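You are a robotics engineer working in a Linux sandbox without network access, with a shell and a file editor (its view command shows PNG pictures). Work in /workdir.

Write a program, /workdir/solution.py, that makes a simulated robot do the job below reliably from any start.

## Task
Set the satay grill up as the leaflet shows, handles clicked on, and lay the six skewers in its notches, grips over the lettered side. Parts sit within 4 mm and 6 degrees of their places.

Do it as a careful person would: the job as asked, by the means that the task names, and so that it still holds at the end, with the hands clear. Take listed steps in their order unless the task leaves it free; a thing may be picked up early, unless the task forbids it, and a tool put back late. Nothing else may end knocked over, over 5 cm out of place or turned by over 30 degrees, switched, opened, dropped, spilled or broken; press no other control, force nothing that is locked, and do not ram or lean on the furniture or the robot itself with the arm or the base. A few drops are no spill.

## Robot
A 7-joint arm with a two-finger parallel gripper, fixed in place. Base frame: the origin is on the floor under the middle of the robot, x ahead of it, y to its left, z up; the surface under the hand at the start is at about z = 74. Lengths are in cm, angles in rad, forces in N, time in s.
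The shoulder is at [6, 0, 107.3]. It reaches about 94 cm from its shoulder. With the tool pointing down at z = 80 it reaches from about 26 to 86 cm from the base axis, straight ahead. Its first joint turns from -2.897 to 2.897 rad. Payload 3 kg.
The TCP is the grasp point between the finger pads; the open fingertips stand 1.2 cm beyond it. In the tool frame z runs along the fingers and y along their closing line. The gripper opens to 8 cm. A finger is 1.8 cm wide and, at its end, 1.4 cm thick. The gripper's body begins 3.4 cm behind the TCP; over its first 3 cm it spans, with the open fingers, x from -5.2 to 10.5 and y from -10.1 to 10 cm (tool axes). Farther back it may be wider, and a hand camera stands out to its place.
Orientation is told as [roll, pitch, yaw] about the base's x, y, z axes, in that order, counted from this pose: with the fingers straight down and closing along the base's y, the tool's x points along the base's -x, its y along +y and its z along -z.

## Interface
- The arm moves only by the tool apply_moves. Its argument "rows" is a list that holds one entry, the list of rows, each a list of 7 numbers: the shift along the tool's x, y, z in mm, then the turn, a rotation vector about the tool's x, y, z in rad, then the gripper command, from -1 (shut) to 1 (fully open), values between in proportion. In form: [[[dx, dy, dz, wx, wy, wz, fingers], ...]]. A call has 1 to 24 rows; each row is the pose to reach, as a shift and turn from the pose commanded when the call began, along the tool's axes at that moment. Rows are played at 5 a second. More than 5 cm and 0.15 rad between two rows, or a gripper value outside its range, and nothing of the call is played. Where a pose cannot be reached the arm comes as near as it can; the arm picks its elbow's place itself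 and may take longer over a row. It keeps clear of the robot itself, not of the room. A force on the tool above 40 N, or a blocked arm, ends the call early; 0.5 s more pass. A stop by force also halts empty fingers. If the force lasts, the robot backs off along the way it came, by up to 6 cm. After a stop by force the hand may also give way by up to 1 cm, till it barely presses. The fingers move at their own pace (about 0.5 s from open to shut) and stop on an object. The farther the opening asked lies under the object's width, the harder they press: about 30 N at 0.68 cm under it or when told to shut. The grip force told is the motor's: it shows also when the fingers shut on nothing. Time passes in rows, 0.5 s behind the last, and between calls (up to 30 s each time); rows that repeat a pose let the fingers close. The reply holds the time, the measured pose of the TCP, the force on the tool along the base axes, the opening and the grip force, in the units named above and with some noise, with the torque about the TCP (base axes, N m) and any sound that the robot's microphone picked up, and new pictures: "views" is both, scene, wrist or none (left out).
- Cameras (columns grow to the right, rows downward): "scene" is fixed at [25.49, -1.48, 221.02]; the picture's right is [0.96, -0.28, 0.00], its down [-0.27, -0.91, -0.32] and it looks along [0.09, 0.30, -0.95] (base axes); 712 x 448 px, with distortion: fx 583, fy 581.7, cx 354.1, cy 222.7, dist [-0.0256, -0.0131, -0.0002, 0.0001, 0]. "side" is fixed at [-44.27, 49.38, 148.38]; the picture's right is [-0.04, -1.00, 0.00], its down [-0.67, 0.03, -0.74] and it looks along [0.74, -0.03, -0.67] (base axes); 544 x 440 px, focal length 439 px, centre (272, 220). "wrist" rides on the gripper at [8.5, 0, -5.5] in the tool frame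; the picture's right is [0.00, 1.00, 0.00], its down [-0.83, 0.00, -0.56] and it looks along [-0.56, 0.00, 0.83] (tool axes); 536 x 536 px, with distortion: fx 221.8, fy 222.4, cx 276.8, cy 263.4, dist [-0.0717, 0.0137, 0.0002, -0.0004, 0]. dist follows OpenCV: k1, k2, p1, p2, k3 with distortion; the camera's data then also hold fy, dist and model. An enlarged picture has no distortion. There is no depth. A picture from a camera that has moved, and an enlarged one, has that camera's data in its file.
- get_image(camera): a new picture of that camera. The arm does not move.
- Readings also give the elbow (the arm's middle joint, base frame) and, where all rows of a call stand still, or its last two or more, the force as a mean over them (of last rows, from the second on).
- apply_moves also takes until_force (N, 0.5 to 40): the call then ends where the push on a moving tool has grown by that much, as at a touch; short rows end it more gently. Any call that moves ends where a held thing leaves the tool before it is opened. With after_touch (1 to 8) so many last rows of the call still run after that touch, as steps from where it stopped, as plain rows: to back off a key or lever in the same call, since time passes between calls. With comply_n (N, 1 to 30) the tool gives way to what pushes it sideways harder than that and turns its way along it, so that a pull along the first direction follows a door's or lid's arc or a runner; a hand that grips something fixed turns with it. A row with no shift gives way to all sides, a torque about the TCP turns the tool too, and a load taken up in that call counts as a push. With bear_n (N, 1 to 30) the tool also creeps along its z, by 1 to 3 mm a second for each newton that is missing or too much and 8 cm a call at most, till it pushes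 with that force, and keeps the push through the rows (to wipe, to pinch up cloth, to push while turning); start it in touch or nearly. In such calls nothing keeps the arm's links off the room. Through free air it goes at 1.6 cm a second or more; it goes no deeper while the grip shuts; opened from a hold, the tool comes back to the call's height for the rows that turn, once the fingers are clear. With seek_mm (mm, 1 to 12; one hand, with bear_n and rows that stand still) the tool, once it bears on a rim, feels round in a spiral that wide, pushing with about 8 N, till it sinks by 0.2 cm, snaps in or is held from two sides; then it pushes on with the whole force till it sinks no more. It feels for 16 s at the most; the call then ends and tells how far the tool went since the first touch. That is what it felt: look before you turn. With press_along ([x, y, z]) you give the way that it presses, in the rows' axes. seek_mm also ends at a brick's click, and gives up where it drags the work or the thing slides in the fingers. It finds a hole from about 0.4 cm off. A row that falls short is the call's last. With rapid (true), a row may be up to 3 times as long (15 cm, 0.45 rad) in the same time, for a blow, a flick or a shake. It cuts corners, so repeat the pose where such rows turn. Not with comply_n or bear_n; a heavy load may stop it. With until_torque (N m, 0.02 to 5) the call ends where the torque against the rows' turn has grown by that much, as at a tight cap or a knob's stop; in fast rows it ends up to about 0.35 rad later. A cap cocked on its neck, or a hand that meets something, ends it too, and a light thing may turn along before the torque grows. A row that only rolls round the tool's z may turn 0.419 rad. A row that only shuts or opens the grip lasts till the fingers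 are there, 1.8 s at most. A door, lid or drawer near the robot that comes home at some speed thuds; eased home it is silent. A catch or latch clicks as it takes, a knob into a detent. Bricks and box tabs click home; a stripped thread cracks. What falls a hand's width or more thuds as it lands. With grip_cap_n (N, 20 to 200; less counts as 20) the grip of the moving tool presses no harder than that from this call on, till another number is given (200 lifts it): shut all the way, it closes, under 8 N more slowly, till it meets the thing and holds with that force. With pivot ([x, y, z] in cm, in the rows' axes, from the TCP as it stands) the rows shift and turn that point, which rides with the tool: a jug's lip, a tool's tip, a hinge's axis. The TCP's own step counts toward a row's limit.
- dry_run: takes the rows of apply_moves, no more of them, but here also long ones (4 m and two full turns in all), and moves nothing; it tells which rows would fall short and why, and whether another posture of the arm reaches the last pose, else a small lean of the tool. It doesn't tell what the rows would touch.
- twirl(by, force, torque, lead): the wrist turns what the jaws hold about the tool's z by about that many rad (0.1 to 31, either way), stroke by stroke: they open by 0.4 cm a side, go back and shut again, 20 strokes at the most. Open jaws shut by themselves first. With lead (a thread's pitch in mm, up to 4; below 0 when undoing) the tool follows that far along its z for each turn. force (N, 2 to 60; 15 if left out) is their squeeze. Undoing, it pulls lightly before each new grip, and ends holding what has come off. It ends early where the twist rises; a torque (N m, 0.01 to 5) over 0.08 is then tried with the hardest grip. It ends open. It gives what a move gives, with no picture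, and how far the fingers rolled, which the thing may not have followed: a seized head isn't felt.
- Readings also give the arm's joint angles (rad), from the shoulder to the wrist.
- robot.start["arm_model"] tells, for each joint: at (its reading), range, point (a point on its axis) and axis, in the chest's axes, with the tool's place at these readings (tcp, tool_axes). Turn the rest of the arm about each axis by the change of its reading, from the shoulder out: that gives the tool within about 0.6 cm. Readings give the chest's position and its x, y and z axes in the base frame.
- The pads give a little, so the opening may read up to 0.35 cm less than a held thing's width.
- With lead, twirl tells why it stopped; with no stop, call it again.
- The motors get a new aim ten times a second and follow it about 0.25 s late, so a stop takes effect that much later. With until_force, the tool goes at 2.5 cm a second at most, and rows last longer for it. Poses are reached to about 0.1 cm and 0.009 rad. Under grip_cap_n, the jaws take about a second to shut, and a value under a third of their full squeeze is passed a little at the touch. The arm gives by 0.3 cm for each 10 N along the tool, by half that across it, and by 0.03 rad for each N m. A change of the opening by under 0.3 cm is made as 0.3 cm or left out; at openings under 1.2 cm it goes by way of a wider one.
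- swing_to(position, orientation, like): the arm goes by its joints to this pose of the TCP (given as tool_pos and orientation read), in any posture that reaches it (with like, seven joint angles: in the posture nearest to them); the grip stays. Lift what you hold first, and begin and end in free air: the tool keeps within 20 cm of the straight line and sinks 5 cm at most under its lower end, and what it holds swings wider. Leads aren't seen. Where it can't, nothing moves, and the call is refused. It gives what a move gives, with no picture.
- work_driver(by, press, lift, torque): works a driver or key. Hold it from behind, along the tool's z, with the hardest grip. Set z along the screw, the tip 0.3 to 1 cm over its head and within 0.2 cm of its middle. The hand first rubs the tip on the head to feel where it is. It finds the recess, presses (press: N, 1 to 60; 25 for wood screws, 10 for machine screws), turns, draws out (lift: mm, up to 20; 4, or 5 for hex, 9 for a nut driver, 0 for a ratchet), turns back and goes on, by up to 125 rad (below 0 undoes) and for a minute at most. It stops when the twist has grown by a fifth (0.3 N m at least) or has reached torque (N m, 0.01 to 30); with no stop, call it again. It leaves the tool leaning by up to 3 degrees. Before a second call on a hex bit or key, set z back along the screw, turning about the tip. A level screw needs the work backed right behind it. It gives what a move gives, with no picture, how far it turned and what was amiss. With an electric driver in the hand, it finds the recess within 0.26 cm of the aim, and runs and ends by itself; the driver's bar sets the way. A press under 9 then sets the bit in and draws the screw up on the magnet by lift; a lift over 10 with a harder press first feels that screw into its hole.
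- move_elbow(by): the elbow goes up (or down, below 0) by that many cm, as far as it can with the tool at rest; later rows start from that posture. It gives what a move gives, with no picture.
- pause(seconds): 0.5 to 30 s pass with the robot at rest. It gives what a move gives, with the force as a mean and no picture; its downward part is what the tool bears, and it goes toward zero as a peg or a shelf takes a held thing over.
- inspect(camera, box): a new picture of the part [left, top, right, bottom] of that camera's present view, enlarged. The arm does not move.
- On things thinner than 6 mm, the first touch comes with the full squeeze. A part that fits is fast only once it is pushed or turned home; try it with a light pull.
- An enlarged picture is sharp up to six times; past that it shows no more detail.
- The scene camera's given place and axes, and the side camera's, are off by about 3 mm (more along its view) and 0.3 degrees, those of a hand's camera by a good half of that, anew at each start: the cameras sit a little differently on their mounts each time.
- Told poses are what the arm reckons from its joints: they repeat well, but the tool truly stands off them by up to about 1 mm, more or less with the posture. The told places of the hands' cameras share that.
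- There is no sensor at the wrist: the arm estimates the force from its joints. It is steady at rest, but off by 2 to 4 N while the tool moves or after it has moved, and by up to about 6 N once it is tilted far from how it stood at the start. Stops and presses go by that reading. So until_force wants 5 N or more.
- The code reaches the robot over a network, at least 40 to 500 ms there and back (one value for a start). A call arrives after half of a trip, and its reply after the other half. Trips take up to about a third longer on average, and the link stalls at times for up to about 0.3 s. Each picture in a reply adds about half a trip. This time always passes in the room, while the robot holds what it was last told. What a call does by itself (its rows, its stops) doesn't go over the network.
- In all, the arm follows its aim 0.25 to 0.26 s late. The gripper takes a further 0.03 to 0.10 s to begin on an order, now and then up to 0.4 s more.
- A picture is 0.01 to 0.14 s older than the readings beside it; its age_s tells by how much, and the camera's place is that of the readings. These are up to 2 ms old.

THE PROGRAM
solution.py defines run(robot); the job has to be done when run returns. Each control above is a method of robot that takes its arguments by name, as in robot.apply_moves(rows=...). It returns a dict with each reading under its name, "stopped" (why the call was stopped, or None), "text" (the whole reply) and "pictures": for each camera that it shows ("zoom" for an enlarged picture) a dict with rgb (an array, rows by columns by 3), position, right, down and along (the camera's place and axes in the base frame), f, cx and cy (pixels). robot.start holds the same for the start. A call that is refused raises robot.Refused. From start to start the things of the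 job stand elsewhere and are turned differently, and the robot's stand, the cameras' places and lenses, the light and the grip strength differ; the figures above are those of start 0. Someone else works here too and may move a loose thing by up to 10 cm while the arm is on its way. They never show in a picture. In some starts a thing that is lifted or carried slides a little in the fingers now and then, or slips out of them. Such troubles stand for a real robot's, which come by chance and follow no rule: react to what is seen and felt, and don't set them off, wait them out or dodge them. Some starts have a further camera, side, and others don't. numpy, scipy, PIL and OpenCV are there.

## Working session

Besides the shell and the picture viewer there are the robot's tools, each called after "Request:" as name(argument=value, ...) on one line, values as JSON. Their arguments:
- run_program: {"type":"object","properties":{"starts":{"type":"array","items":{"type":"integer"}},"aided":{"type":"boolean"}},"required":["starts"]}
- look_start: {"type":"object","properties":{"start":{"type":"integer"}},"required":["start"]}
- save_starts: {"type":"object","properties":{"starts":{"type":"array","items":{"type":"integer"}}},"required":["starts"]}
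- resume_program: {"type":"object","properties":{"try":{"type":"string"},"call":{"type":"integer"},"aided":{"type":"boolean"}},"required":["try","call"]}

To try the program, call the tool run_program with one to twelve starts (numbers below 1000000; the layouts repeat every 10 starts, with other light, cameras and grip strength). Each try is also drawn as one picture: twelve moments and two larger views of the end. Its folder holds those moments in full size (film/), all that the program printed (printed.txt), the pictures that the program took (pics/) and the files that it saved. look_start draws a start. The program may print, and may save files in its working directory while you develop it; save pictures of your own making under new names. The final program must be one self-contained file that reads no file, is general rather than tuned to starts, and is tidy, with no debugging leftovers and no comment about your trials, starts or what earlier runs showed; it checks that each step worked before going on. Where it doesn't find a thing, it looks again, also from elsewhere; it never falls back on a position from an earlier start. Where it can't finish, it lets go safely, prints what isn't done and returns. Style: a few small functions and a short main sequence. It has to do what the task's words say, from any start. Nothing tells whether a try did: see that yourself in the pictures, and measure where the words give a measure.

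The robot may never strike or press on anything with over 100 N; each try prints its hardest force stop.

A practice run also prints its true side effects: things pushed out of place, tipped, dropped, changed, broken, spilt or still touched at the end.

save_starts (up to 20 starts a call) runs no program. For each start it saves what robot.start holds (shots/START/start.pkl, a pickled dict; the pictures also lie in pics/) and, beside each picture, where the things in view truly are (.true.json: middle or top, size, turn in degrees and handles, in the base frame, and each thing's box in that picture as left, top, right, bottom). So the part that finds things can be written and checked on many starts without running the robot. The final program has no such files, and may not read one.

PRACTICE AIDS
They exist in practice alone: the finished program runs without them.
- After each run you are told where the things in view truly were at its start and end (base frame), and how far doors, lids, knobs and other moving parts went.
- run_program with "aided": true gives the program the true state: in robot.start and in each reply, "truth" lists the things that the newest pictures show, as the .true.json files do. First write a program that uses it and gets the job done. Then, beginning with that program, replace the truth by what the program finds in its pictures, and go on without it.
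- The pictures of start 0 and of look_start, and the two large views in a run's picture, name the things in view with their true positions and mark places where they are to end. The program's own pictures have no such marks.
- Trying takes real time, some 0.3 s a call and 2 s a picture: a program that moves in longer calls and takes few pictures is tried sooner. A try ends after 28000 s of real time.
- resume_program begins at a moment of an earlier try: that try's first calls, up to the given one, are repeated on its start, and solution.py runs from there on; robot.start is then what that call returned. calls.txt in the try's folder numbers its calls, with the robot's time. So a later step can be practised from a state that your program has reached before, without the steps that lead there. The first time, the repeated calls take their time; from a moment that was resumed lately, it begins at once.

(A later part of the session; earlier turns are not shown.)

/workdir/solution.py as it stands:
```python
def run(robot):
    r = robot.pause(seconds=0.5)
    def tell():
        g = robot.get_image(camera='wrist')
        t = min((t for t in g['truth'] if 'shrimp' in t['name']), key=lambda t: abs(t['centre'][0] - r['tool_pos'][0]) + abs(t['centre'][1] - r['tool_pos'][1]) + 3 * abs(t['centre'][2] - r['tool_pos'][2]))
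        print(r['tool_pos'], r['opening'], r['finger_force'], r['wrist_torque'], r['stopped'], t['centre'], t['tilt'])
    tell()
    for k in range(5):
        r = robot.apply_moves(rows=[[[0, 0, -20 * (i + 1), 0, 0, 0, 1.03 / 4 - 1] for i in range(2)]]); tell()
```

```bash
cd /workdir; cat src/g_job.py; cat tmp/build.sh tmp/final.sh
```

```text
# ---------------------------------------------------------------- handling

def approach(bench, plan):
    """Bring the hand just over the planned spot; returns whether the thing is still where the plan took it to be."""
    arm, thing, planned = bench.arm, plan.thing, plan.tool
    bench.travel(shifted(planned, z=9), max(plan.opening, 4.0))
    for height in (3.5, 1.0):
        bench.locate(thing, arm.look())
        if distance(plan.tool, planned) > 1 or not bench.is_free(shifted(plan.tool, z=0.2), plan.opening - 0.2, bench.ground(thing), 0):
            return False
        arm.asked_opening = plan.opening if height < 2 else arm.asked_opening
        arm.move(shifted(plan.tool, z=max(height, thing.kind.hold.top - thing.kind.hold.tips + 0.6)))
    return True


def lower(arm, T, pace=0.4):
    """Go down to a pose until something is felt; returns how far short of it the tool stopped."""
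    arm.move(T, pace, until_force=8)
    return arm.tool[2, 3] - T[2, 3]


def pinch(bench, plan):
    arm, hold = bench.arm, plan.thing.kind.hold
    arm.settle(shifted(plan.tool, z=arm.tool[2, 3] - plan.tool[2, 3]))
    short = lower(arm, plan.tool)
    if short > 0.4:
        bench.bumps.append(arm.tool)
        raise Trouble(f'the fingers met something beside the {plan.thing.kind.name}')
    arm.set_opening(hold.shut, grip_cap_n=hold.force)
    note('pinch', plan.thing.kind, short, arm.opening, arm.reply['finger_force'])  #DEV
    if not arm.grips(hold.width):
        arm.set_opening(plan.opening)
        raise Trouble(f'the {plan.thing.kind.name} was not caught')


def slide(bench, plan):
    """Draw a thing along the table."""
    arm = bench.arm
    if plan.opening:
        pinch(bench, plan)
    elif lower(arm, shifted(plan.tool, z=-0.8), 0.2) < 0.1:
        raise Trouble(f'the {plan.thing.kind.name} was not felt')
    else:
        arm.rise(-0.15)
    start = arm.tool
    arm.move(shifted(start, *plan.shift), 0.5, until_force=15)
    plan.thing.put(shifted(plan.thing.pose, *(arm.tool - start)[:2, 3]))
    if plan.opening:
        arm.set_opening(plan.opening)
    arm.rise(4)


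def pick(bench, plan):
    thing = plan.thing
    pinch(bench, plan)
    bench.held, bench.grip = thing, shifted(plan.grip, z=bench.arm.tool[2, 3] - plan.tool[2, 3])
    bench.taken_from, bench.bumps = (thing.pose, thing.holder), []
    thing.put(thing.pose)


def let_go(bench, T, holder=None, seat=None):
    """Open the fingers on the held part, which then lies at T, and draw them out."""
    arm, hold = bench.arm, bench.held.kind.hold
    bench.held.put(T, holder, seat)
    bench.held = None
    arm.set_opening(hold.width + hold.release)
    arm.rise(hold.top - hold.tips + 1, 1.0)


def set_down(bench, T, holder=None):
    bench.travel(shifted(T @ bench.grip, z=3))
    bench.arm.settle(shifted(T @ bench.grip, z=3))
    lower(bench.arm, T @ bench.grip)
    let_go(bench, T, holder)


def free_hand(bench):
    """Put a part that is still held back where it was taken from; one that has slipped is missed from now on."""
    arm, thing = bench.arm, bench.held
    if thing and arm.grips(thing.kind.hold.width):
        set_down(bench, *bench.taken_from)
    elif thing:
        thing.put(arm.tool @ inv(bench.grip))
        bench.forget(thing)
        bench.held = None
        arm.rise(5, 1.0)


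def is_near(A, B, play):
    error = step_between(B, A)
    note('sits', error[:3], error[3:] / DEG)  #DEV
    return norm(error[:2]) < play and abs(error[2]) < 0.7 and norm(error[3:]) < 4 * DEG


def lay(bench, seat, goal):
    """Lower the held part into its seat, and let go once it is seen to be there."""
    arm, thing = bench.arm, bench.held

    def at(offset):
        return bench.box.pose @ goal @ offset @ bench.grip

    entry = max(RIM + 0.8 - goal[2, 3], 1.5)
    bench.travel(at(pose(z=entry + 1.5)))
    if not bench.refit_load():
        bench.view_box()
        bench.travel(at(pose(z=entry + 1.5)))
    for nudge in ((0, 0), (0, 0.12), (0, -0.12)):
        arm.move(at(pose(z=entry)))
        bench.refit_load()
        for offset in seat.way or [pose(z=entry)]:
            arm.settle(at(pose(*nudge) @ offset))
        short = lower(arm, at(pose(*nudge, seat.drop)))
        bench.refit_load()
        note('lowered', short)  #DEV
        if short < 0.7 and is_near(thing.pose, bench.box.pose @ goal @ pose(z=seat.drop), 0.35):
            if seat.drop > 1:
                arm.settle(at(pose(z=seat.drop + max(short, 0))))
            return let_go(bench, bench.box.pose @ goal, bench.box, seat)
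        arm.rise(entry - seat.drop - short, 1.0)
    raise Trouble(f'the {thing.kind.name} does not go into its place')


def press_home(bench, handle, force):
    """Press a handle down its pegs with shut fingers; returns whether it clicked."""
    arm = bench.arm
    home = tool_at(*handle.grip_point + [0, 0, FINGERTIP], heading(arm.tool @ DOWN))
    arm.set_opening(0)
    arm.move(shifted(home, z=1.8), 1.0)
    arm.move(shifted(home, z=-1.2), 0.2, until_force=force)
    clicked = arm.heard('snap')
    note('press', clicked, arm.tool[2, 3] - home[2, 3], arm.reply['force'])  #DEV
    arm.rise(3, 1.0)
    return clicked


def draw_over_pegs(bench, handle):
    """Look whether a handle sits on top of its pegs, and if so draw the hole that is further off over its peg."""
    arm, goal, seat, yaw = bench.arm, handle.pose, handle.seat, heading(bench.arm.tool @ DOWN)
    views = [bench.look_from(T) for T in bench.viewpoints(goal)]
    found = fit(HANDLE.shape, shifted(goal, z=PEG_TOP - TAB), views, ASKEW, 1.5, bench.neighbours(handle))
    note('ON PEGS', found, HANDLE, 'off', inv(goal) @ found.pose)  #DEV
    if not found.good(0.6):
        return False
    shifts = {x: ((goal - found.pose) @ [x, 0, 0, 1])[:2] for x in (-PEG_Y, PEG_Y)}
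    x = max(shifts, key=lambda x: norm(shifts[x]))
    tool = tips_at(*apply(found.pose, [x, 0, HANDLE.hold.top]), yaw)
    bench.travel(shifted(tool, z=0.8), 0)
    arm.settle(shifted(tool, z=0.8))
    slide(bench, Plan(handle, inv(goal) @ tool, 0.0, shift=shifts[x] + 0.3 * unit(shifts[x])))
    handle.put(goal, bench.box, seat)
    return True


def click_on(bench, handle):
    for force in (32, 36, 36, 38, 38, 38):
        if press_home(bench, handle, force):
            return
        if not draw_over_pegs(bench, handle):
            break
    bench.forget(handle)
    raise Trouble('a handle does not click on')


def tip_over(bench, handle, grip, side):
    """Roll a handle a quarter turn towards a side, by bearing on that edge with one open finger and drawing it outwards."""
    arm, opening = bench.arm, 5.4
    edge = handle.pose @ pose(0, side * (0.5 - opening / 2), 1.1) @ grip
    bench.travel(shifted(edge, z=1), opening)
    arm.settle(shifted(edge, z=1))
    if not 0.2 < lower(arm, shifted(edge, z=-0.7), 0.1) < 1.2:
        raise Trouble('the edge of the handle was not felt')
    note('felt', arm.tool[2, 3] - edge[2, 3], arm.reply['force'])  #DEV
    path = [shifted(arm.tool, *handle.pose[:3, :3] @ [0, side * y, -z]) for y, z in ((0, 0), (0, 0.35), (1.0, 0.45), (2.0, 0.75))]
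    arm.follow([T for A, B in zip(path, path[1:]) for T in arm.line(A, B, 0.15)])


def holes_towards(bench, handle, side):
    """Look at a handle from one side; returns how clearly its holes show on that side or on top."""
    poses = [handle.pose @ tool_at(0, 0, 12, turn - side * PI / 2) @ pose(2) for turn in (0, 0.6, -0.6)]
    ground = bench.ground()
    view = bench.look_from(max(poses, key=lambda T: bench.is_free(T, 8, ground)))
    bench.locate(handle, view)
    note('holes', side, *(hole_contrast(handle.pose, view, face) for face in (side, 0)))  #DEV
    return max(hole_contrast(handle.pose, view, face) for face in (side, 0))


def set_upright(bench, handle):
    """Put the held handle down in a clear spot, and tip it until no holes show."""
    grip = shifted(bench.grip, x=-bench.grip[0, 3])
    set_down(bench, clear_spot(bench))
    for _ in range(5):
        contrast, side = max((holes_towards(bench, handle, side), side) for side in SIDES)
        if contrast < 0.5:
            handle.was_lost = False
            return
        note('TIP', side)  #DEV
        tip_over(bench, handle, grip, side)
    raise Trouble('a handle does not come upright')


# ---------------------------------------------------------------- the job

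def strays(bench, seats):
    """Look the firebox over, twice if in doubt; returns the parts that are off these seats, with their fits."""
    parts, views = [thing for thing in bench.things if thing.seat in seats], []
    for twist in (0.0, 1.3):
        views.append(bench.view_box(twist))
        fits = {part: bench.refit(part, views, 0.8) for part in parts}
        for part, found in fits.items(): note('review', found, part.kind, 'off', inv(part.pose) @ found.pose)  #DEV
        parts = [part for part, found in fits.items() if not (found.good(0.4) and is_near(found.pose, part.pose, part.seat.play))]
        if all(fits[part].good(0.85) for part in parts):
            break
    return [(part, fits[part]) for part in parts]


def nudge(bench, part, goal):
    """Shift a part a little where it lies; returns whether that could be done."""
    shift, ground = (goal - part.pose)[:2, 3], bench.ground(part)
    plan = plan_grasp(bench, part, [(grip, None) for grip in grips(part.kind)], ground) or plan_slide(bench, part, [shift], ground)
    note('NUDGE', part.kind, shift, plan and plan.opening)  #DEV
    if plan and approach(bench, plan):
        slide(bench, replace(plan, shift=shift))
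        return True
    return False


def review(bench, seats):
    """Nudge the parts that lie a little off their seats; one that is further off counts as loose again."""
    for _ in range(4):
        if not (wrong := strays(bench, seats)):
            return
        part, found = wrong[0]
        goal, seat = part.pose, part.seat
        part.put(found.pose)
        if not found.good(0.4):
            bench.forget(part)
            break
        if not (is_near(found.pose, goal, 1.2) and nudge(bench, part, goal)):
            break
        part.put(goal, bench.box, seat)
    raise Trouble(f'a {part.kind.name} is not in its place')


def fetch(bench, kind, ways):
    """Take up a part in one of these ways, sliding it within grasp first if need be; returns its goal."""
    bench.straighten()
    for _ in range(6):
        plan = plan_fetch(bench, kind, ways)
        note('PLAN', plan.thing.kind, plan.thing.pose, 'grip', plan.grip @ DOWN, plan.opening, plan.shift)  #DEV
        if approach(bench, plan):
            if plan.shift is None:
                pick(bench, plan)
                return plan.goal
            slide(bench, plan)
    raise Trouble(f'no {kind.name} could be brought within grasp')


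def fetch_fallen_rail(bench, stand, grip, goal):
    """Lean a fallen rail on the stand and close the fingers on it as they rise; returns its goal."""
    props = [seat for seat in RAIL_PROPS if bench.overhang(apply(stand.pose @ seat.place, [0, -3, 0])[:2]) < 0]
    prop = fetch(bench, FALLEN_RAIL, ways_in(bench, stand, props))
    arm, rail = bench.arm, bench.held
    bench.travel(shifted(stand.pose @ prop @ bench.grip, z=4))
    bench.refit_load()
    bench.locate(stand, arm.look())
    arm.settle(shifted(stand.pose @ prop @ bench.grip, z=2))
    lower(arm, stand.pose @ prop @ bench.grip, 0.2)
    arm.set_opening(FALLEN_RAIL.hold.width + FALLEN_RAIL.hold.release)
    lower(arm, shifted(level(stand.pose @ prop), z=-0.75) @ bench.grip)
    arm.set_opening(0)
    note('shut', arm.opening, arm.reply['finger_force'], arm.reply['force'], arm.tool[2, 3] - stand.pose[2, 3] - 1.2)  #DEV
    arm.rise(3, 0.125)
    if not arm.grips(RAIL.hold.width):
        raise Trouble('the fallen rail did not come upright')
    lower(arm, shifted(arm.tool, z=-3), 0.2)
    rail.kind, bench.grip = RAIL, shifted(grip, z=arm.tool[2, 3] - stand.pose[2, 3] - grip[2, 3])
    bench.taken_from = arm.tool @ inv(bench.grip), None
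    note('STOOD UP', arm.opening, arm.reply['finger_force'], bench.grip)  #DEV
    return goal


def fill(bench, seats):
    while empty := bench.empty(seats):
        seat, ways = empty[0], ways_in(bench, bench.box, empty[:1])
        if not bench.loose(seat.kind) and bench.loose(FALLEN_RAIL) and bench.loose(STAND):
            goal = fetch_fallen_rail(bench, *bench.loose(STAND), *ways[0])
        else:
            goal = fetch(bench, seat.kind, ways)
        part = bench.held
        if part.kind is not HANDLE:
            lay(bench, seat, goal)
            review(bench, seats)
        elif part.was_lost:
            set_upright(bench, part)
        else:
            lay(bench, seat, goal)
            click_on(bench, part)


def return_stand(bench):
    """Slide the rail stand back if it had to be drawn aside."""
    for _ in range(4):
        for stand in bench.loose(STAND):
            if distance(stand.pose, stand.home) < 1.5:
                return
            plan = plan_slide(bench, stand, [(stand.home - stand.pose)[:2, 3]], bench.ground(stand))
            if plan and approach(bench, plan):
                slide(bench, plan)
    raise Trouble('the rail stand is not back in its place')


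def insist(bench, step, *arguments):
    """Do a step; after a trouble, free the hand, look for what is missed and begin the step afresh."""
    for tries_left in reversed(range(8)):
        try:
            free_hand(bench)
            bench.search()
            return step(bench, *arguments)
        except Trouble as trouble:
            note('TROUBLE', trouble)  #DEV
            if not tries_left:
                raise
            print(f'Trying again: {trouble}')


def set_up(bench):
    bench.search(bench.find_box())
    for seats in (HANDLE_SEATS, GRATE_SEATS, LOG_SEATS, RAIL_SEATS):
        insist(bench, fill, seats)
    with suppress(Trouble):
        return_stand(bench)
    insist(bench, fill, SKEWER_SEATS)
    insist(bench, return_stand)


def run(robot):
    bench = Bench(robot)
    dev_start(robot, bench)  #DEV
    try:
        set_up(bench)
    except Trouble as trouble:
        with suppress(Trouble):
            free_hand(bench)
            bench.arm.rise(5)
        print(f'Stopped: {trouble}. Not in place:', ', '.join(seat.kind.name for seat in bench.empty(SEATS)) or 'no part')
    dev_end(robot, bench)  #DEV
cd /workdir && cat src/[a-y]_*.py tmp/devtail.py > solution.py && python -c "import ast;ast.parse(open('solution.py').read())"
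cd /workdir && cat src/[a-y]_*.py | grep -v '#DEV$' > solution.py && python -c "import ast;ast.parse(open('solution.py').read())" && ! grep -n -E "DEV|note\b|note_|dev_|six\(|open\(" solution.py
```

```bash
cd /workdir; ls; ls tmp; cat tmp/lg.sh tmp/mkresume.py tmp/devtail.py; W=200 sh tmp/lg.sh 050_start95 335 470 | cut -c1-200 | grep -v "trial" | head -150
```

```text
old
pics
runs
shots
solution.py
src
start0
tmp
a.png
b.png
build.sh
c.png
chain.py
dev.py
devtail.py
e1.py
e2.py
e3.py
e4.py
e5.py
e6.py
e7.py
e8.py
e9.py
ed.py
elbow.py
endstats.py
exp1.py
exp2.py
exp3.py
exp4.py
exp5.py
exp6.py
final.sh
inhand.py
last.py
lg.sh
lib0.py
logs.py
m1.png
m2.png
mk.py
mkresume.py
mont.py
moved.py
o0.txt
o1
o1.txt
o2
o2.txt
p_4.png
p_above.png
p_leaf.png
pics.py
plan20.png
plan21.png
plan22.png
plan23.png
plan24.png
plan25.png
plan26.png
plan27.png
plan28.png
plan29.png
plan_view.py
rev.py
rt.py
stats.py
sum.sh
t1.py
t10.py
t11.py
t12.py
t13.py
t14.py
t15.py
t16.py
t17.py
t18.py
t2.py
t20.py
t21.py
t22.py
t23.py
t24.py
t25.py
t26.py
t27.py
t28.py
t29.py
t3.py
t30.py
t31.py
t32.py
t33.py
t34.py
t35.py
t36.py
t4.py
t40.py
t41.py
t42.py
t5.py
t50.py
t51.py
t52.py
t6.py
t7.py
t8.py
t9.py
things20.pkl
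things21.pkl
things22.pkl
things23.pkl
things24.pkl
things25.pkl
things26.pkl
things27.pkl
things28.pkl
things29.pkl
tips.sh
tri.py
x1.py
x2.py
x3.py
x4.py
x5.py
x6.py
x7.py
x8.py
x9.py
x_drop.py
# usage: lg.sh start from-call to-call [grep -v pattern]
d=$(ls -d /workdir/runs/*$1 | tail -1)
awk -v a=${2:-0} -v b=${3:-9999} '{c=substr($1,2)+0; if (c>=a && c<=b) print}' $d/log.txt | grep -v -E "${4:-trial|sits|changed by as much}" | sed -E 's/refit box \[[^]]*\]/box/; s/(load|review) \[[^]]*\]/\1/; s/ firebox$//; s/ q \[.*//; s/ [0-9]+s\]/]/; s/; the commanded pose is now the measured one//' | cut -c1-${W:-170}
# usage: mkresume.py run_start look_call experiment.py : solution.py = build + state at that look + experiment
exec(open('/workdir/tmp/dev.py').read())
L=Looks(sys.argv[1]); r=L.rows[L.calls.index(int(sys.argv[2]))]; b,v=replay(L,r[0])
first=[q[6] for q in L.rows if q[6] and len(q[6]['things'])>10][0]
table=[c[:2].round(1).tolist() for n,P,h in first['things'] if h is None for c in apply(np.array(P),KINDS[n].shape.solids[0].corners)]
home=[P for n,P,h in first['things'] if n=='rail stand'][0]
st=dict(r[6],mount=r[5] if r[1]=='wrist' else None,greys={n:[g.tolist() for g in c.greys[:7]] for n,c in L.cams.items()},table=table,home=home,shoulder=b.arm.shoulder.tolist(),calls=r[0])
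os.system('sh /workdir/tmp/build.sh')
open('/workdir/solution.py','a').write('\nSTATE='+repr(st)+'''
def dev_resume(robot):
    class R: start = dict(robot.start, pictures={'wrist': 0, 'scene': 0}, arm_model={'point': [0, 0]}, **{'chest position': STATE['shoulder']})
    b = Bench(R); b.arm.robot = robot; b.arm.reply = robot.pause(seconds=0.5); b.missing = []; dev_start(robot, b)
    K = {k.name: k for k in (FIREBOX, LEAFLET, BOARD, STAND, GRATE, HANDLE, LOG, RAIL, FALLEN_RAIL, SHRIMP, VEGETABLE)}
    b.things = [Thing(K[n], np.array(P)) for n, P, h in STATE['things']]
    for t, (n, P, h) in zip(b.things, STATE['things']):
        t.holder = None if h is None else b.things[h]
        t.home = np.array(STATE['home']) if t.kind is STAND else t.place
        if h == 0: t.seat = min((s for s in SEATS if s.kind is t.kind), key=lambda s: distance(s.place, t.place))
    b.box = b.things[0]; b.centre = np.array(STATE['centre']); b.table = STATE['table']
    b.arm.cameras['wrist'].mount = np.array(STATE['mount'])
    for n, g in STATE['greys'].items(): b.arm.cameras[n].greys = [np.array(x) for x in g]
    return b
'''+open(sys.argv[3]).read())


np.set_printoptions(precision=2, suppress=True, linewidth=200)
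DEV = {'truth': {}, 'calls': 0, 'time': 0}
def six(T):
    r = Rotation.from_matrix(T[:3, :3]).as_euler('xyz', degrees=True)
    return np.r_[T[:3, 3], r[::-1]].round(2) + 0.0
def true_pose(t):
    n = t['name']; x, y, z = t['centre']; a = t['yaw'] * DEG
    if 'firebox' in n: return FIREBOX, pose(x, y, z - 5.1, a)
    if 'grate' in n: return GRATE, pose(x, y, z - 2.25, a + PI / 2)
    if 'log' in n: return LOG, pose(x, y, z - 1.7, a + PI / 2)
    if 'handle' in n: return HANDLE, pose(x, y, z - 1.2, a + PI / 2)
    if 'rail' in n: return RAIL, pose(x, y, z - 1.8, a)
    if 'skewer' in n: return (SHRIMP if 'shrimp' in n else VEGETABLE), pose(x, y, z, a + PI / 2) @ pose(2.4)
    return None, None
def note(*items):
    out = []
    for i, item in enumerate(items):
        if isinstance(item, Fit):
            out.append(f'{six(item.pose)} s={item.support:.2f} n={item.points}')
            if i + 1 < len(items) and isinstance(items[i + 1], Kind):
                kind = items[i + 1]
                near = [(T, t) for t in DEV['truth'] for k, T in [true_pose(t)] if k is kind]
                if near:
                    T, t = min(near, key=lambda p: distance(p[0], item.pose))
                    e = six(inv(T) @ level(item.pose))[:4]
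                    e[3] = (e[3] + kind.period / DEG / 2) % (kind.period / DEG) - kind.period / DEG / 2
                    out.append(f"err={e.round(1) + 0.0}" + (f" tilt={t['tilt']}" if t.get('tilt') else ''))
        elif isinstance(item, Kind): out.append(item.name)
        elif isinstance(item, np.ndarray) and item.shape == (4, 4): out.append(str(six(item)))
        elif isinstance(item, (float, np.floating)): out.append(f'{item:.3f}')
        else: out.append(str(item))
    line = f"[{DEV['calls']} {DEV['time']:.0f}s] " + ' '.join(' '.join(out).split()).replace('[ ', '[').replace(' ]', ']')
    if DEV.get('offline'): print(line)
    else:
        with open('log.txt', 'a') as f: f.write(line + '\n')
def note_reply(reply, goal):
    DEV['calls'] += 1; DEV['time'] = reply['time']
    extra = [line for line in reply['text'].split('\n') if line.split(':')[0] not in reply and not line.startswith('stops so far')]
    tool = tool_at(*reply['tool_pos'], *reply['orientation'][::-1]); err = step_between(goal, tool)
    if reply['stopped'] or reply.get('heard') or extra or norm(err[:3]) > 0.4 or norm(err[3:]) > 0.04:
        note('  reply', reply['stopped'] or '', reply.get('heard', ''), ' | '.join(extra)[:170], 'at', tool, 'off', err, 'F', reply['force'], 'q', np.array(reply['joint angles']))
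def note_picture(arm, name):
    DEV['calls'] += 1
    import json
    with open('looks.txt', 'a') as f:
        f.write(json.dumps([DEV['calls'], name, arm.opening, arm.tool.tolist(), arm.reply['elbow'], arm.cameras[name].mount.tolist(), dev_state()]) + '\n')
def dev_start(robot, bench):
    import json
    DEV['truth'] = robot.start.get('truth', []); json.dump(DEV['truth'], open('truth.json', 'w'))
    DEV['bench'] = bench
def dev_truth(reply):
    new = reply.get('truth') or []
    if new:
        DEV['truth'] = new
        import json
        with open('truths.txt', 'a') as f: f.write(json.dumps([DEV['calls'], new]) + '\n')
def dev_score(tr):
    B=[true_pose(t)[1] for t in tr if 'firebox' in t['name']][0]
    if DEV.get('bench') and abs(wrap(heading(B) - heading(DEV['bench'].box.pose))) > 2: B = B @ pose(yaw=PI)
    out = []; worst = 0
    for seat in SEATS:
        P = seat.place.copy()
        if seat.kind is LOG: P[0, 3] = np.sign(P[0, 3]) * (9.3 if abs(P[0, 3]) > 6 else 3.9)
        c = [(T, t) for t in tr for k, T in [true_pose(t)] if k is seat.kind]
        if not c: out.append(seat.kind.name[:4] + '?'); continue
        T, t = min(c, key=lambda p: distance(p[0], B @ P))
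        e = (inv(B) @ T)[:3, 3] - P[:3, 3]; a = ((heading(T) - heading(B @ P)) / DEG + seat.kind.period / DEG / 2) % (seat.kind.period / DEG) - seat.kind.period / DEG / 2
        worst = max(worst, norm(e))
        if norm(e) > 0.25 or abs(a) > 3 or t['tilt'] > 3: out.append(f"{seat.kind.name[:4]}{P[0, 3]:.0f} {e.round(1) + 0.0} a{a:.0f} t{t['tilt']}")
    return f'worst {worst:.2f} ' + '; '.join(out[:5])
def dev_end(robot, bench):
    if not robot.start.get('truth'): return note('END')
    tr = []
    for cam in bench.arm.cameras:
        tr += [t for t in robot.get_image(camera=cam).get('truth', []) if t['centre'] not in [u['centre'] for u in tr]]
    note('END', dev_score(tr))
def dev_state():
    b = DEV.get('bench')
    if not b: return None
    ix = lambda t: b.things.index(t) if t in b.things else None
    return dict(things=[(t.kind.name, t.place.tolist(), ix(t.holder)) for t in b.things], held=ix(b.held), grip=b.grip.tolist() if b.held else None, centre=b.centre.tolist())
def dev_drops(plan):
    """plan: {kind name: list of row numbers after the pick at which the fingers open}"""
    follow = Arm.follow; count = {'rows': 0, 'held': None}
    def dropping(arm, path, **options):
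        b = DEV.get('bench'); held = b and b.held
        if held is not count['held']: count.update(rows=0, held=held)
        rows = plan.get(held.kind.name.split()[-1]) if held else None
        if rows and not options and arm.reply['finger_force'] > 2.5:
            k = rows[0] - count['rows']; count['rows'] += len(path)
            if k < len(path):
                rows.pop(0); k = max(k, 0); tool = arm.tool; path = path[:k + 3][:24]
                grip = lambda i: (arm.asked_opening if i < k else min(arm.opening + 1.0, 8)) / 4 - 1
                arm.reply = arm.robot.apply_moves(rows=[[[*(step_between(tool, T) * [10, 10, 10, 1, 1, 1]).tolist(), grip(i)] for i, T in enumerate(path)]])
                DEV['calls'] += 1; note('FORCED DROP', held.kind, path[k])
                follow(arm, [arm.tool] * 2); return False
        return follow(arm, path, **options)
    Arm.follow = dropping
def dev_dice(robot):
    return np.random.default_rng(int(robot.start['pictures']['wrist']['rgb'].sum()))
[339] box s=1.00 n=132 err=[0. -0.1 0. -0.1]
[339] review s=0.99 n=85 err=[-0.1 0. 0.1 -0.1] vegetable skewer off [0.09 -0.02 0.04 0.05 0.22 0.]
[339] PLAN shrimp skewer [58.42 3.47 75.37 135.18 0.62 0.01] grip [-11. 0. 0.65 0. 0. 0.] 3.000 None
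[342] locate [58.39 3.56 75.44 134.97 0. 0.01] s=0.99 n=91 err=[0.1 0.1 -0.1 0.] shrimp skewer
[344] locate [58.39 3.54 75.47 135. -0.03 0.01] s=0.98 n=76 err=[0. 0.1 0. 0.] shrimp skewer
[350] pinch shrimp skewer 0.020 1.260 16.300
[352] reply stopped in row 13: the held thing left the tool at [56.58 21.01 88.85 -81.97 0. -179.71] off [1.43 -28.98 -0.05 0. -0. -0.78] F [-1.1, 0.8, 0.5]
[352] TROUBLE the arm was stopped on its way (stopped in row 13: the held thing left the tool)
[359] finds shrimp skewer [(np.float64(0.67), 0.97, 191), (np.float64(0.36), 0.0, 92), (np.float64(0.36), 0.04, 53), (np.float64(0.35), 0.04, 81), (np.float64(0.35), 0.04, 27)]
[359] seen [57.03 22.78 75.31 100.81 7.93 -0.21] s=0.97 n=191 err=[-0.2 0. -0.4 -0.2] tilt=8 shrimp skewer
[359] PLAN shrimp skewer [57.03 22.78 75.31 100.81 7.93 -0.21] grip [-11. 0. 0.65 0. 0. 0.] 3.000 None
[362] locate [56.99 22.87 75.32 100.78 8.06 -0.21] s=0.94 n=80 err=[-0.1 0.1 -0.4 -0.2] tilt=8 shrimp skewer
[364] locate [56.99 22.87 75.35 100.84 7.95 -0.2] s=0.92 n=68 err=[-0.1 0.1 -0.4 -0.2] tilt=8 shrimp skewer
[367] pinch shrimp skewer 0.071 1.260 16.500
[369] reply stopped in row 6: the held thing left the tool at [51.54 25.41 89.79 -98.3 -4.3 -177.02] off [-1.32 -24.49 -0.93 0.07 0.06 -0.56] F [-0.1, 1.0, 0.7]
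[369] TROUBLE the arm was stopped on its way (stopped in row 6: the held thing left the tool)
[376] finds shrimp skewer [(np.float64(0.56), 0.97, 170), (np.float64(0.49), 0.06, 68), (np.float64(0.37), 0.12, 148), (np.float64(0.35), 0.04, 81), (np.float64(0.35), 0.08, 170), (np.float64(0.34), 0
[376] seen [55.65 23.49 74.79 63.75 0.13 0.02] s=0.97 n=170 err=[-0.2 0. 0.1 -0.2] shrimp skewer
[376] PLAN shrimp skewer [55.65 23.49 74.79 63.75 0.13 0.02] grip [-10.2 0. 0.84 0. 15. 0.] 2.200 None
[379] locate [55.65 23.54 74.79 63.81 0.12 0.02] s=1.00 n=78 err=[-0.2 0. 0.1 -0.2] shrimp skewer
[381] locate [55.67 23.6 74.76 63.79 -0.42 0.02] s=0.99 n=66 err=[-0.1 0. 0.1 -0.2] shrimp skewer
[386] TROUBLE the fingers met something beside the shrimp skewer
[386] PLAN shrimp skewer [62.01 7.14 75.35 135.07 0.71 0.01] grip [-11. 0. 0.65 0. 0. 0.] 3.000 None
[389] locate [61.98 7.1 75.42 135.03 -0.02 0.01] s=1.00 n=89 err=[0. 0.2 -0.1 0.] shrimp skewer
[391] locate [62. 7.11 75.45 135.04 -0.09 0.01] s=0.97 n=70 err=[0. 0.1 0. 0.] shrimp skewer
[397] pinch shrimp skewer -0.035 1.260 18.100
[401] load s=0.69 n=44 err=[0. 0. 0. 0.1] tilt=1 shrimp skewer moved [-0.02 0.05 0. -0.04 -0.1 0.]
[401] box s=0.82 n=98 err=[0.1 0. 0. -0.1]
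[403] load s=0.76 n=44 err=[0. 0. -0.1 -0.2] shrimp skewer moved [-0.01 0.02 0. 0.07 -0.09 0.]
[403] box s=0.82 n=98 err=[0. 0. 0. -0.1]
[408] load s=0.76 n=42 err=[0.1 0. 0. 0.] shrimp skewer moved [0.02 -0.02 0. 0.05 -0.03 0.]
[408] box s=0.83 n=72 err=[0.1 0. 0. -0.1]
[408] lowered 0.052
[413] box s=1.00 n=117 err=[0. 0. 0. -0.1]
[413] review s=0.92 n=85 err=[0. 0. 0.1 -0.2] shrimp skewer off [-0.05 -0.08 0.04 -0.12 0.24 0.]
[413] review s=0.99 n=85 err=[-0.1 0. 0.1 0.] vegetable skewer off [0.09 -0.01 0.04 0.12 0.28 0.]
[413] PLAN shrimp skewer [55.67 23.6 74.76 63.79 -0.42 0.02] grip [-10.2 0. 0.65 0. 0. 0.] 1.750 None
[416] locate [55.67 23.58 74.72 63.71 -0.44 0.02] s=0.99 n=91 err=[-0.1 0. 0. -0.3] shrimp skewer
[418] locate [55.7 23.68 74.64 63.82 -1.23 0.02] s=0.95 n=78 err=[0. 0. -0.1 -0.2] shrimp skewer
[422] pinch shrimp skewer 0.181 1.220 12.700
[424] reply stopped in row 7: the held thing left the tool at [44.62 28.45 88.79 -124.71 0.17 -180.] off [1.63 -8.2 0.17 -0. -0. -0.09] F [-1.8, 0.7, -0.1]
[424] TROUBLE the arm was stopped on its way (stopped in row 7: the held thing left the tool)
[431] finds shrimp skewer [(np.float64(0.58), 0.88, 205), (np.float64(0.47), 0.02, 35), (np.float64(0.41), 0.08, 107), (np.float64(0.4), 0.21, 69), (np.float64(0.39), 0.2, 39), (np.float64(0.37), 0.0,
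[431] seen [47.59 24.95 75.32 -1.66 6.56 -0.11] s=0.88 n=205 err=[-4.7 0.2 -0.3 179.3] tilt=173 shrimp skewer
[431] PLAN shrimp skewer [47.59 24.95 75.32 -1.66 6.56 -0.11] grip [-10.2 0. 0.65 0. 0. 0.] 3.000 None
[435] locate [47.71 25.02 75.29 -1.64 6.52 -0.1] s=0.87 n=90 err=[-4.8 0.1 -0.3 179.4] tilt=173 shrimp skewer
[437] locate [48.44 25.01 74.76 -1.92 0.58 0.01] s=0.92 n=40 err=[-5.6 0.1 -0.8 179.1] tilt=173 shrimp skewer
[437] PLAN shrimp skewer [65.62 10.78 75.36 134.92 0.67 -0.01] grip [-11. 0. 0.65 0. 0. 0.] 3.000 None
[440] locate [65.6 10.75 75.41 134.95 0.18 -0.01] s=0.99 n=91 err=[-0.1 0.1 -0.1 -0.1] shrimp skewer
[442] locate [65.58 10.79 75.45 134.99 0.19 -0.02] s=0.98 n=70 err=[-0.1 0.1 0. 0.] shrimp skewer
[446] pinch shrimp skewer -0.005 1.260 18.800
[449] load s=0.59 n=44 err=[0. 0. -0.1 -0.4] shrimp skewer moved [0. 0.02 0. -0.31 -0.05 0.]
[449] box s=0.83 n=131 err=[0. 0. 0. -0.2]
[451] load s=0.72 n=46 err=[0. 0. 0. -0.3] shrimp skewer moved [-0.05 0. 0. 0.14 -0.12 0.]
[451] box s=0.85 n=134 err=[0. 0. 0. -0.1]
[456] load s=0.83 n=42 err=[-0.1 0. 0. -0.3] shrimp skewer moved [0. 0.03 0. -0.02 -0.03 0.]
[456] box s=0.84 n=113 err=[0. 0. 0. -0.1]
[456] lowered -0.020
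[461] box s=1.00 n=116 err=[0. -0.1 0. -0.1]
[461] review s=0.92 n=85 err=[0. 0. 0.1 -0.3] shrimp skewer off [-0.05 -0.1 0.04 -0.18 0.15 0.]
[461] review s=0.97 n=84 err=[-0.2 0. 0.1 -0.2] shrimp skewer off [0.07 -0.03 0.05 -0.11 -0.09 0.01]
[461] review s=0.99 n=85 err=[-0.1 0. 0.1 -0.1] vegetable skewer off [0.09 -0.03 0.04 0.07 0.22 0.]
[461] PLAN vegetable skewer [72.7 17.97 75.65 135.05 0.78 -0.02] grip [-11. 0. 0.65 0. 0. 0.] 3.000 None
[464] locate [72.86 17.97 75.68 135. 0.4 -0.02] s=0.99 n=89 err=[-0.1 0. 0.1 0.] vegetable skewer
[466] locate [72.83 17.99 75.69 134.97 0.05 -0.02] s=1.00 n=64 err=[-0.1 0.1 0.1 0.] vegetable skewer
[470] pinch vegetable skewer 0.058 1.300 18.400
```

```bash
cd /workdir; cat tmp/pics.py tmp/dev.py; cat tmp/x9.py; ls runs | tail -12; python tmp/pics.py 050_start95 1.0 356 362 364 373 416 418
```

```text
# usage: pics.py start gamma call call ...   (wrist pictures of a run, brightened)
exec(open('/workdir/tmp/dev.py').read())
L=Looks(sys.argv[1]); ims=[]
for c in map(int,sys.argv[3:]):
    im=draw(L[c],[],gamma=float(sys.argv[2])); cv2.putText(im,str(c),(5,20),0,0.6,(0,255,255),2); ims.append(im[:460])
sheet(ims,min(3,len(ims)))
import sys,json,pickle,glob,time
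for _f in sorted(glob.glob('/workdir/src/[a-y]_*.py')): exec(compile(open(_f).read(),_f,'exec'))
np.set_printoptions(precision=2,suppress=True,linewidth=170)
def toolpose(pos,ori):
    T=np.eye(4); T[:3,:3]=Rotation.from_euler('xyz',ori).as_matrix()@np.diag([-1.,1,-1]); T[:3,3]=pos; return T
def oldview(run,name,cam,opening=8.0):
    d=pickle.load(open(f'/workdir/runs/{run}/{name}.pkl','rb'))
    return View(d['pic'],cam,[(hand_shape(opening),toolpose(d['tool_pos'],d['orientation']))])
def six(T):
    r=Rotation.from_matrix(T[:3,:3]).as_euler('xyz',degrees=True); return np.r_[T[:3,3],r[::-1]]
def draw(view,items,scale=1,others=(),gamma=0.7):
    im=(255*(view.picture['rgb'][:,:,::-1]/255.)**gamma).astype(np.uint8)
    im=cv2.resize(im,None,fx=scale,fy=scale,interpolation=cv2.INTER_CUBIC)
    for shape,T in items:
        P,_,_,_=shape.outline(T,view.eye,[*view.hidden,*others])
        for u,v in (view.project(P)+0.5)*scale-0.5:
            if u>-100: cv2.circle(im,(int(round(u*16)),int(round(v*16))),14,(0,0,255),-1,cv2.LINE_AA,4)
    return im
def sheet(ims,cols,out='/workdir/tmp/a.png'):
    H=max(i.shape[0] for i in ims); W=max(i.shape[1] for i in ims); rows=(len(ims)+cols-1)//cols
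    M=np.zeros((rows*H,cols*W,3),np.uint8)
    for k,i in enumerate(ims): M[k//cols*H:k//cols*H+i.shape[0],k%cols*W:k%cols*W+i.shape[1]]=i
    cv2.imwrite(out,M)
def residuals(shape,T,V,reach=0.3,sym=(1,1,0),least=12,others=()):
    R={}
    for v in V:
        lever,off,st,px=edge_candidates(v,shape,T,reach,others)
        if not len(px): continue
        P,al,out,m=shape.outline(T,v.eye,[*v.hidden,*others]); s=v.sees(P,6); P=apply(inv(T),P[s]); out=out[s]@T[:3,:3]; al=al[s]@T[:3,:3]
        b=(st*np.exp(-0.5*(off/(0.8*reach))**2)).argmax(1); r=off[np.arange(len(b)),b]; ok=st[np.arange(len(b)),b]>0.3
        core=shape.samples[np.argmin(norm(P[:,None]-shape.samples[None,:,:3],axis=2),axis=1),:3]
        for p,o,a,x in zip(core[ok],out[ok],al[ok],r[ok]):
            k=np.abs(a).argmax(); sg=np.where(np.array(sym)>0,np.sign(p),1)
            if abs(a[k])<0.99: continue
            key=('xyz'[k],)+tuple(np.round(np.delete(p*sg,k),2).tolist())
            R.setdefault(key,[]).append(np.r_[np.delete(o*sg,k),x])
    for k,v in sorted(R.items()):
        v=np.array(v)
        if len(v)>least: print('   ',k,len(v),'move',np.linalg.solve(v[:,:2].T@v[:,:2]+0.3*np.eye(2),v[:,:2].T@v[:,2]),'n',v[:,:2].mean(0),'r',v[:,2].mean().round(3))
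def vortho(view,T,u,v,w,ur,vr,s=40,gamma=0.6):
    us=np.arange(ur[0],ur[1],1/s); vs=np.arange(vr[1],vr[0],-1/s); X=np.zeros((len(vs),len(us),3))+w
    X[...,u]=us[None]; X[...,v]=vs[:,None]
    im=cv2.remap(view.picture['rgb'][:,:,::-1].copy(),view.project(apply(T,X)).astype(np.float32),None,cv2.INTER_CUBIC)
    im=(255*(im/255.)**gamma).astype(np.uint8)
    for a in range(int(np.ceil(ur[0])),int(ur[1])+1):
        if s<20 and a%5: continue
        for b in range(int(np.ceil(vr[0])),int(vr[1])+1):
          if s>=20 or b%5==0: cv2.drawMarker(im,(int(round((a-ur[0])*s)),int(round((vr[1]-b)*s))),(0,0,255),cv2.MARKER_CROSS,5)
        cv2.putText(im,str(a),(int((a-ur[0])*s)-6,12),0,0.4,(0,255,255),1)
    for b in range(int(np.ceil(vr[0])),int(vr[1])+1): cv2.putText(im,str(b),(0,int((vr[1]-b)*s)+4),0,0.4,(0,255,255),1)
    return im
def shot(s,c):
    d=pickle.load(open(f'/workdir/shots/{s}/start.pkl','rb'))
    return View(d['pictures'][c],Camera(),[(hand_shape(8.0),toolpose(d['tool_pos'],d['orientation']))])
def truth(s):
    T={}
    for c in ('scene','wrist','side'):
        for t in json.load(open(f'/workdir/shots/{s}/pics/000_{c}.true.json'))['things']: T[(t['name'],tuple(t['centre']))]=t
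    return list(T.values())
def true_poses(tr):
    out=[]
    for t in tr:
        n=t['name']; x,y,z=t['centre']; a=t['yaw']*DEG
        if 'firebox' in n: out.append((FIREBOX,pose(x,y,74,a)))
        elif 'grate' in n: out.append((GRATE,pose(x,y,z-2.25,a+PI/2)))
        elif 'log' in n: out.append((LOG,pose(x,y,z-1.7,a+PI/2)))
        elif 'handle' in n: out.append((HANDLE,pose(x,y,z-1.2,a+PI/2)))
        elif 'rail' in n: out.append((RAIL,pose(x,y,z-1.8,a)))
        elif 'skewer' in n: out.append((SHRIMP if 'shrimp' in n else VEGETABLE,pose(x,y,z,a+PI/2)@pose(2.4)))
    r=[T for k,T in out if k is RAIL]
    if len(r)==2: out.append((STAND,pose(*(r[0][:2,3]+r[1][:2,3])/2,74,heading(r[0]))))
    return out
exec(open('/workdir/tmp/devtail.py').read()); DEV['offline']=True
import os
def rundir(name): return sorted(glob.glob(f'/workdir/runs/{name}' if '_' in str(name) else f'/workdir/runs/*_start{name}'))[-1]
def load_pic(f):
    d=json.load(open(f[:-4]+'.json')); d['rgb']=cv2.imread(f)[:,:,::-1].copy(); return d
class Looks:
    """views of a run by call number"""
    def __init__(s,name):
        s.dir=rundir(name); s.rows=[json.loads(l) for l in open(s.dir+'/looks.txt')]
        s.files=sorted((f for f in glob.glob(s.dir+'/pics/*.png') if not os.path.basename(f).startswith('000')),key=lambda f:int(os.path.basename(f).split('_')[0]))
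        if not glob.glob(s.dir+'/pics/000*'): s.files=[f for f in s.files if os.path.basename(f).split('_')[0]!=os.path.basename(s.files[0]).split('_')[0]]
        s.truths=dict(json.loads(l) for l in open(s.dir+'/truths.txt')) if os.path.exists(s.dir+'/truths.txt') else {}
        s.cams={'wrist':Camera(),'scene':Camera()}; s.calls=[r[0] for r in s.rows]
        for r in s.rows: s.cams[r[1]].mount=np.array(r[5])
        for c in s.calls[:12]: s[c]
        if os.path.exists(s.dir+'/truth.json'): DEV['truth']=json.load(open(s.dir+'/truth.json'))
    def __getitem__(s,call):
        i=s.calls.index(call); r=s.rows[i]
        v=View(load_pic(s.files[i]),s.cams[r[1]],[(hand_shape(round(r[2],1)),np.array(r[3]))]); v.name=r[1]; v.tool=np.array(r[3]); v.opening=r[2]; return v
class FakeRobot:
    start=pickle.load(open('/workdir/shots/0/start.pkl','rb'))
def fake_bench(B):
    b=Bench(FakeRobot); b.missing=[]; b.box=Thing(FIREBOX,B); b.things=[b.box]; b.centre=B[:3,3].copy(); return b
def logged(name,key):
    import re
    for l in open(rundir(name)+'/log.txt'):
        if key in l:
            x,y,z,a,p,r=map(float,re.search(r'\[([^\]]*)\]',l.split(key)[1]).group(1).split()); yield int(l[1:].split()[0]),pose(x,y,z,a*DEG,p*DEG,r*DEG)
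KINDS={k.name:k for k in (FIREBOX,LEAFLET,BOARD,STAND,GRATE,HANDLE,LOG,RAIL,FALLEN_RAIL,SHRIMP,VEGETABLE)}
def replay(L,call):
    """bench as it was at a look, with arm.look giving that picture"""
    r=L.rows[L.calls.index(call)]; st=r[6]; b=Bench(FakeRobot); v=L[call]
    b.things=[Thing(KINDS[n],np.array(P)) for n,P,h in st['things']]
    for t,(n,P,h) in zip(b.things,st['things']): t.holder=None if h is None else b.things[h]
    b.box=b.things[0]; b.centre=np.array(st['centre']); b.arm.cameras=L.cams
    if st['held'] is not None: b.held=b.things[st['held']]; b.grip=np.array(st['grip'])
    T=v.tool; b.arm.reply=dict(tool_pos=T[:3,3],orientation=Rotation.from_matrix((T@DOWN)[:3,:3]).as_euler('xyz'),opening=v.opening)
    b.arm.look=lambda name='wrist': v
    b.table=[c[:2] for t in b.things for c in apply(t.pose,t.kind.shape.solids[0].corners)]
    DEV['truth']=L.truths.get(call,DEV['truth']); DEV['calls']=call
    return b,v
def drawfit(view,shape,T,others=(),gamma=0.6,scale=1):
    im=draw(view,[],scale=scale,gamma=gamma)
    P,_,_,_=shape.outline(T,view.eye,[*view.hidden,*others]); P=P[view.sees(P,6)]
    lever,off,st,px=edge_candidates(view,shape,T,0.15,others)
    s=ramp((st*(np.abs(off)<(1.2*px+0.04)[:,None])).max(axis=1),0.15,0.45)
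    for (u,v),k in zip((view.project(P)+0.5)*scale-0.5,s): cv2.circle(im,(int(round(u*16)),int(round(v*16))),20,(0,int(255*k),int(255*(1-k))),-1,cv2.LINE_AA,4)
    return im
def run(robot):
    r = robot.pause(seconds=0.5)
    def tell():
        g = robot.get_image(camera='wrist')
        t = min((t for t in g['truth'] if 'shrimp' in t['name']), key=lambda t: abs(t['centre'][0] - r['tool_pos'][0]) + abs(t['centre'][1] - r['tool_pos'][1]) + 3 * abs(t['centre'][2] - r['tool_pos'][2]))
        print(r['tool_pos'], r['opening'], r['finger_force'], r['wrist_torque'], r['stopped'], t['centre'], t['tilt'])
    tell()
    for k in range(5):
        r = robot.apply_moves(rows=[[[0, 0, -20 * (i + 1), 0, 0, 0, 1.03 / 4 - 1] for i in range(2)]]); tell()
050_start109
050_start110
050_start111
050_start112
050_start113
050_start95
051_start95
052_start95
053_start95
054_start95
055_start95
056_start95Traceback (most recent call last):
  File "/workdir/tmp/pics.py", line 5, in <module>
    im=draw(L[c],[],gamma=float(sys.argv[2])); cv2.putText(im,str(c),(5,20),0,0.6,(0,255,255),2); ims.append(im[:460])
            ~^^^
  File "<string>", line 90, in __getitem__
ValueError: 356 is not in list
```

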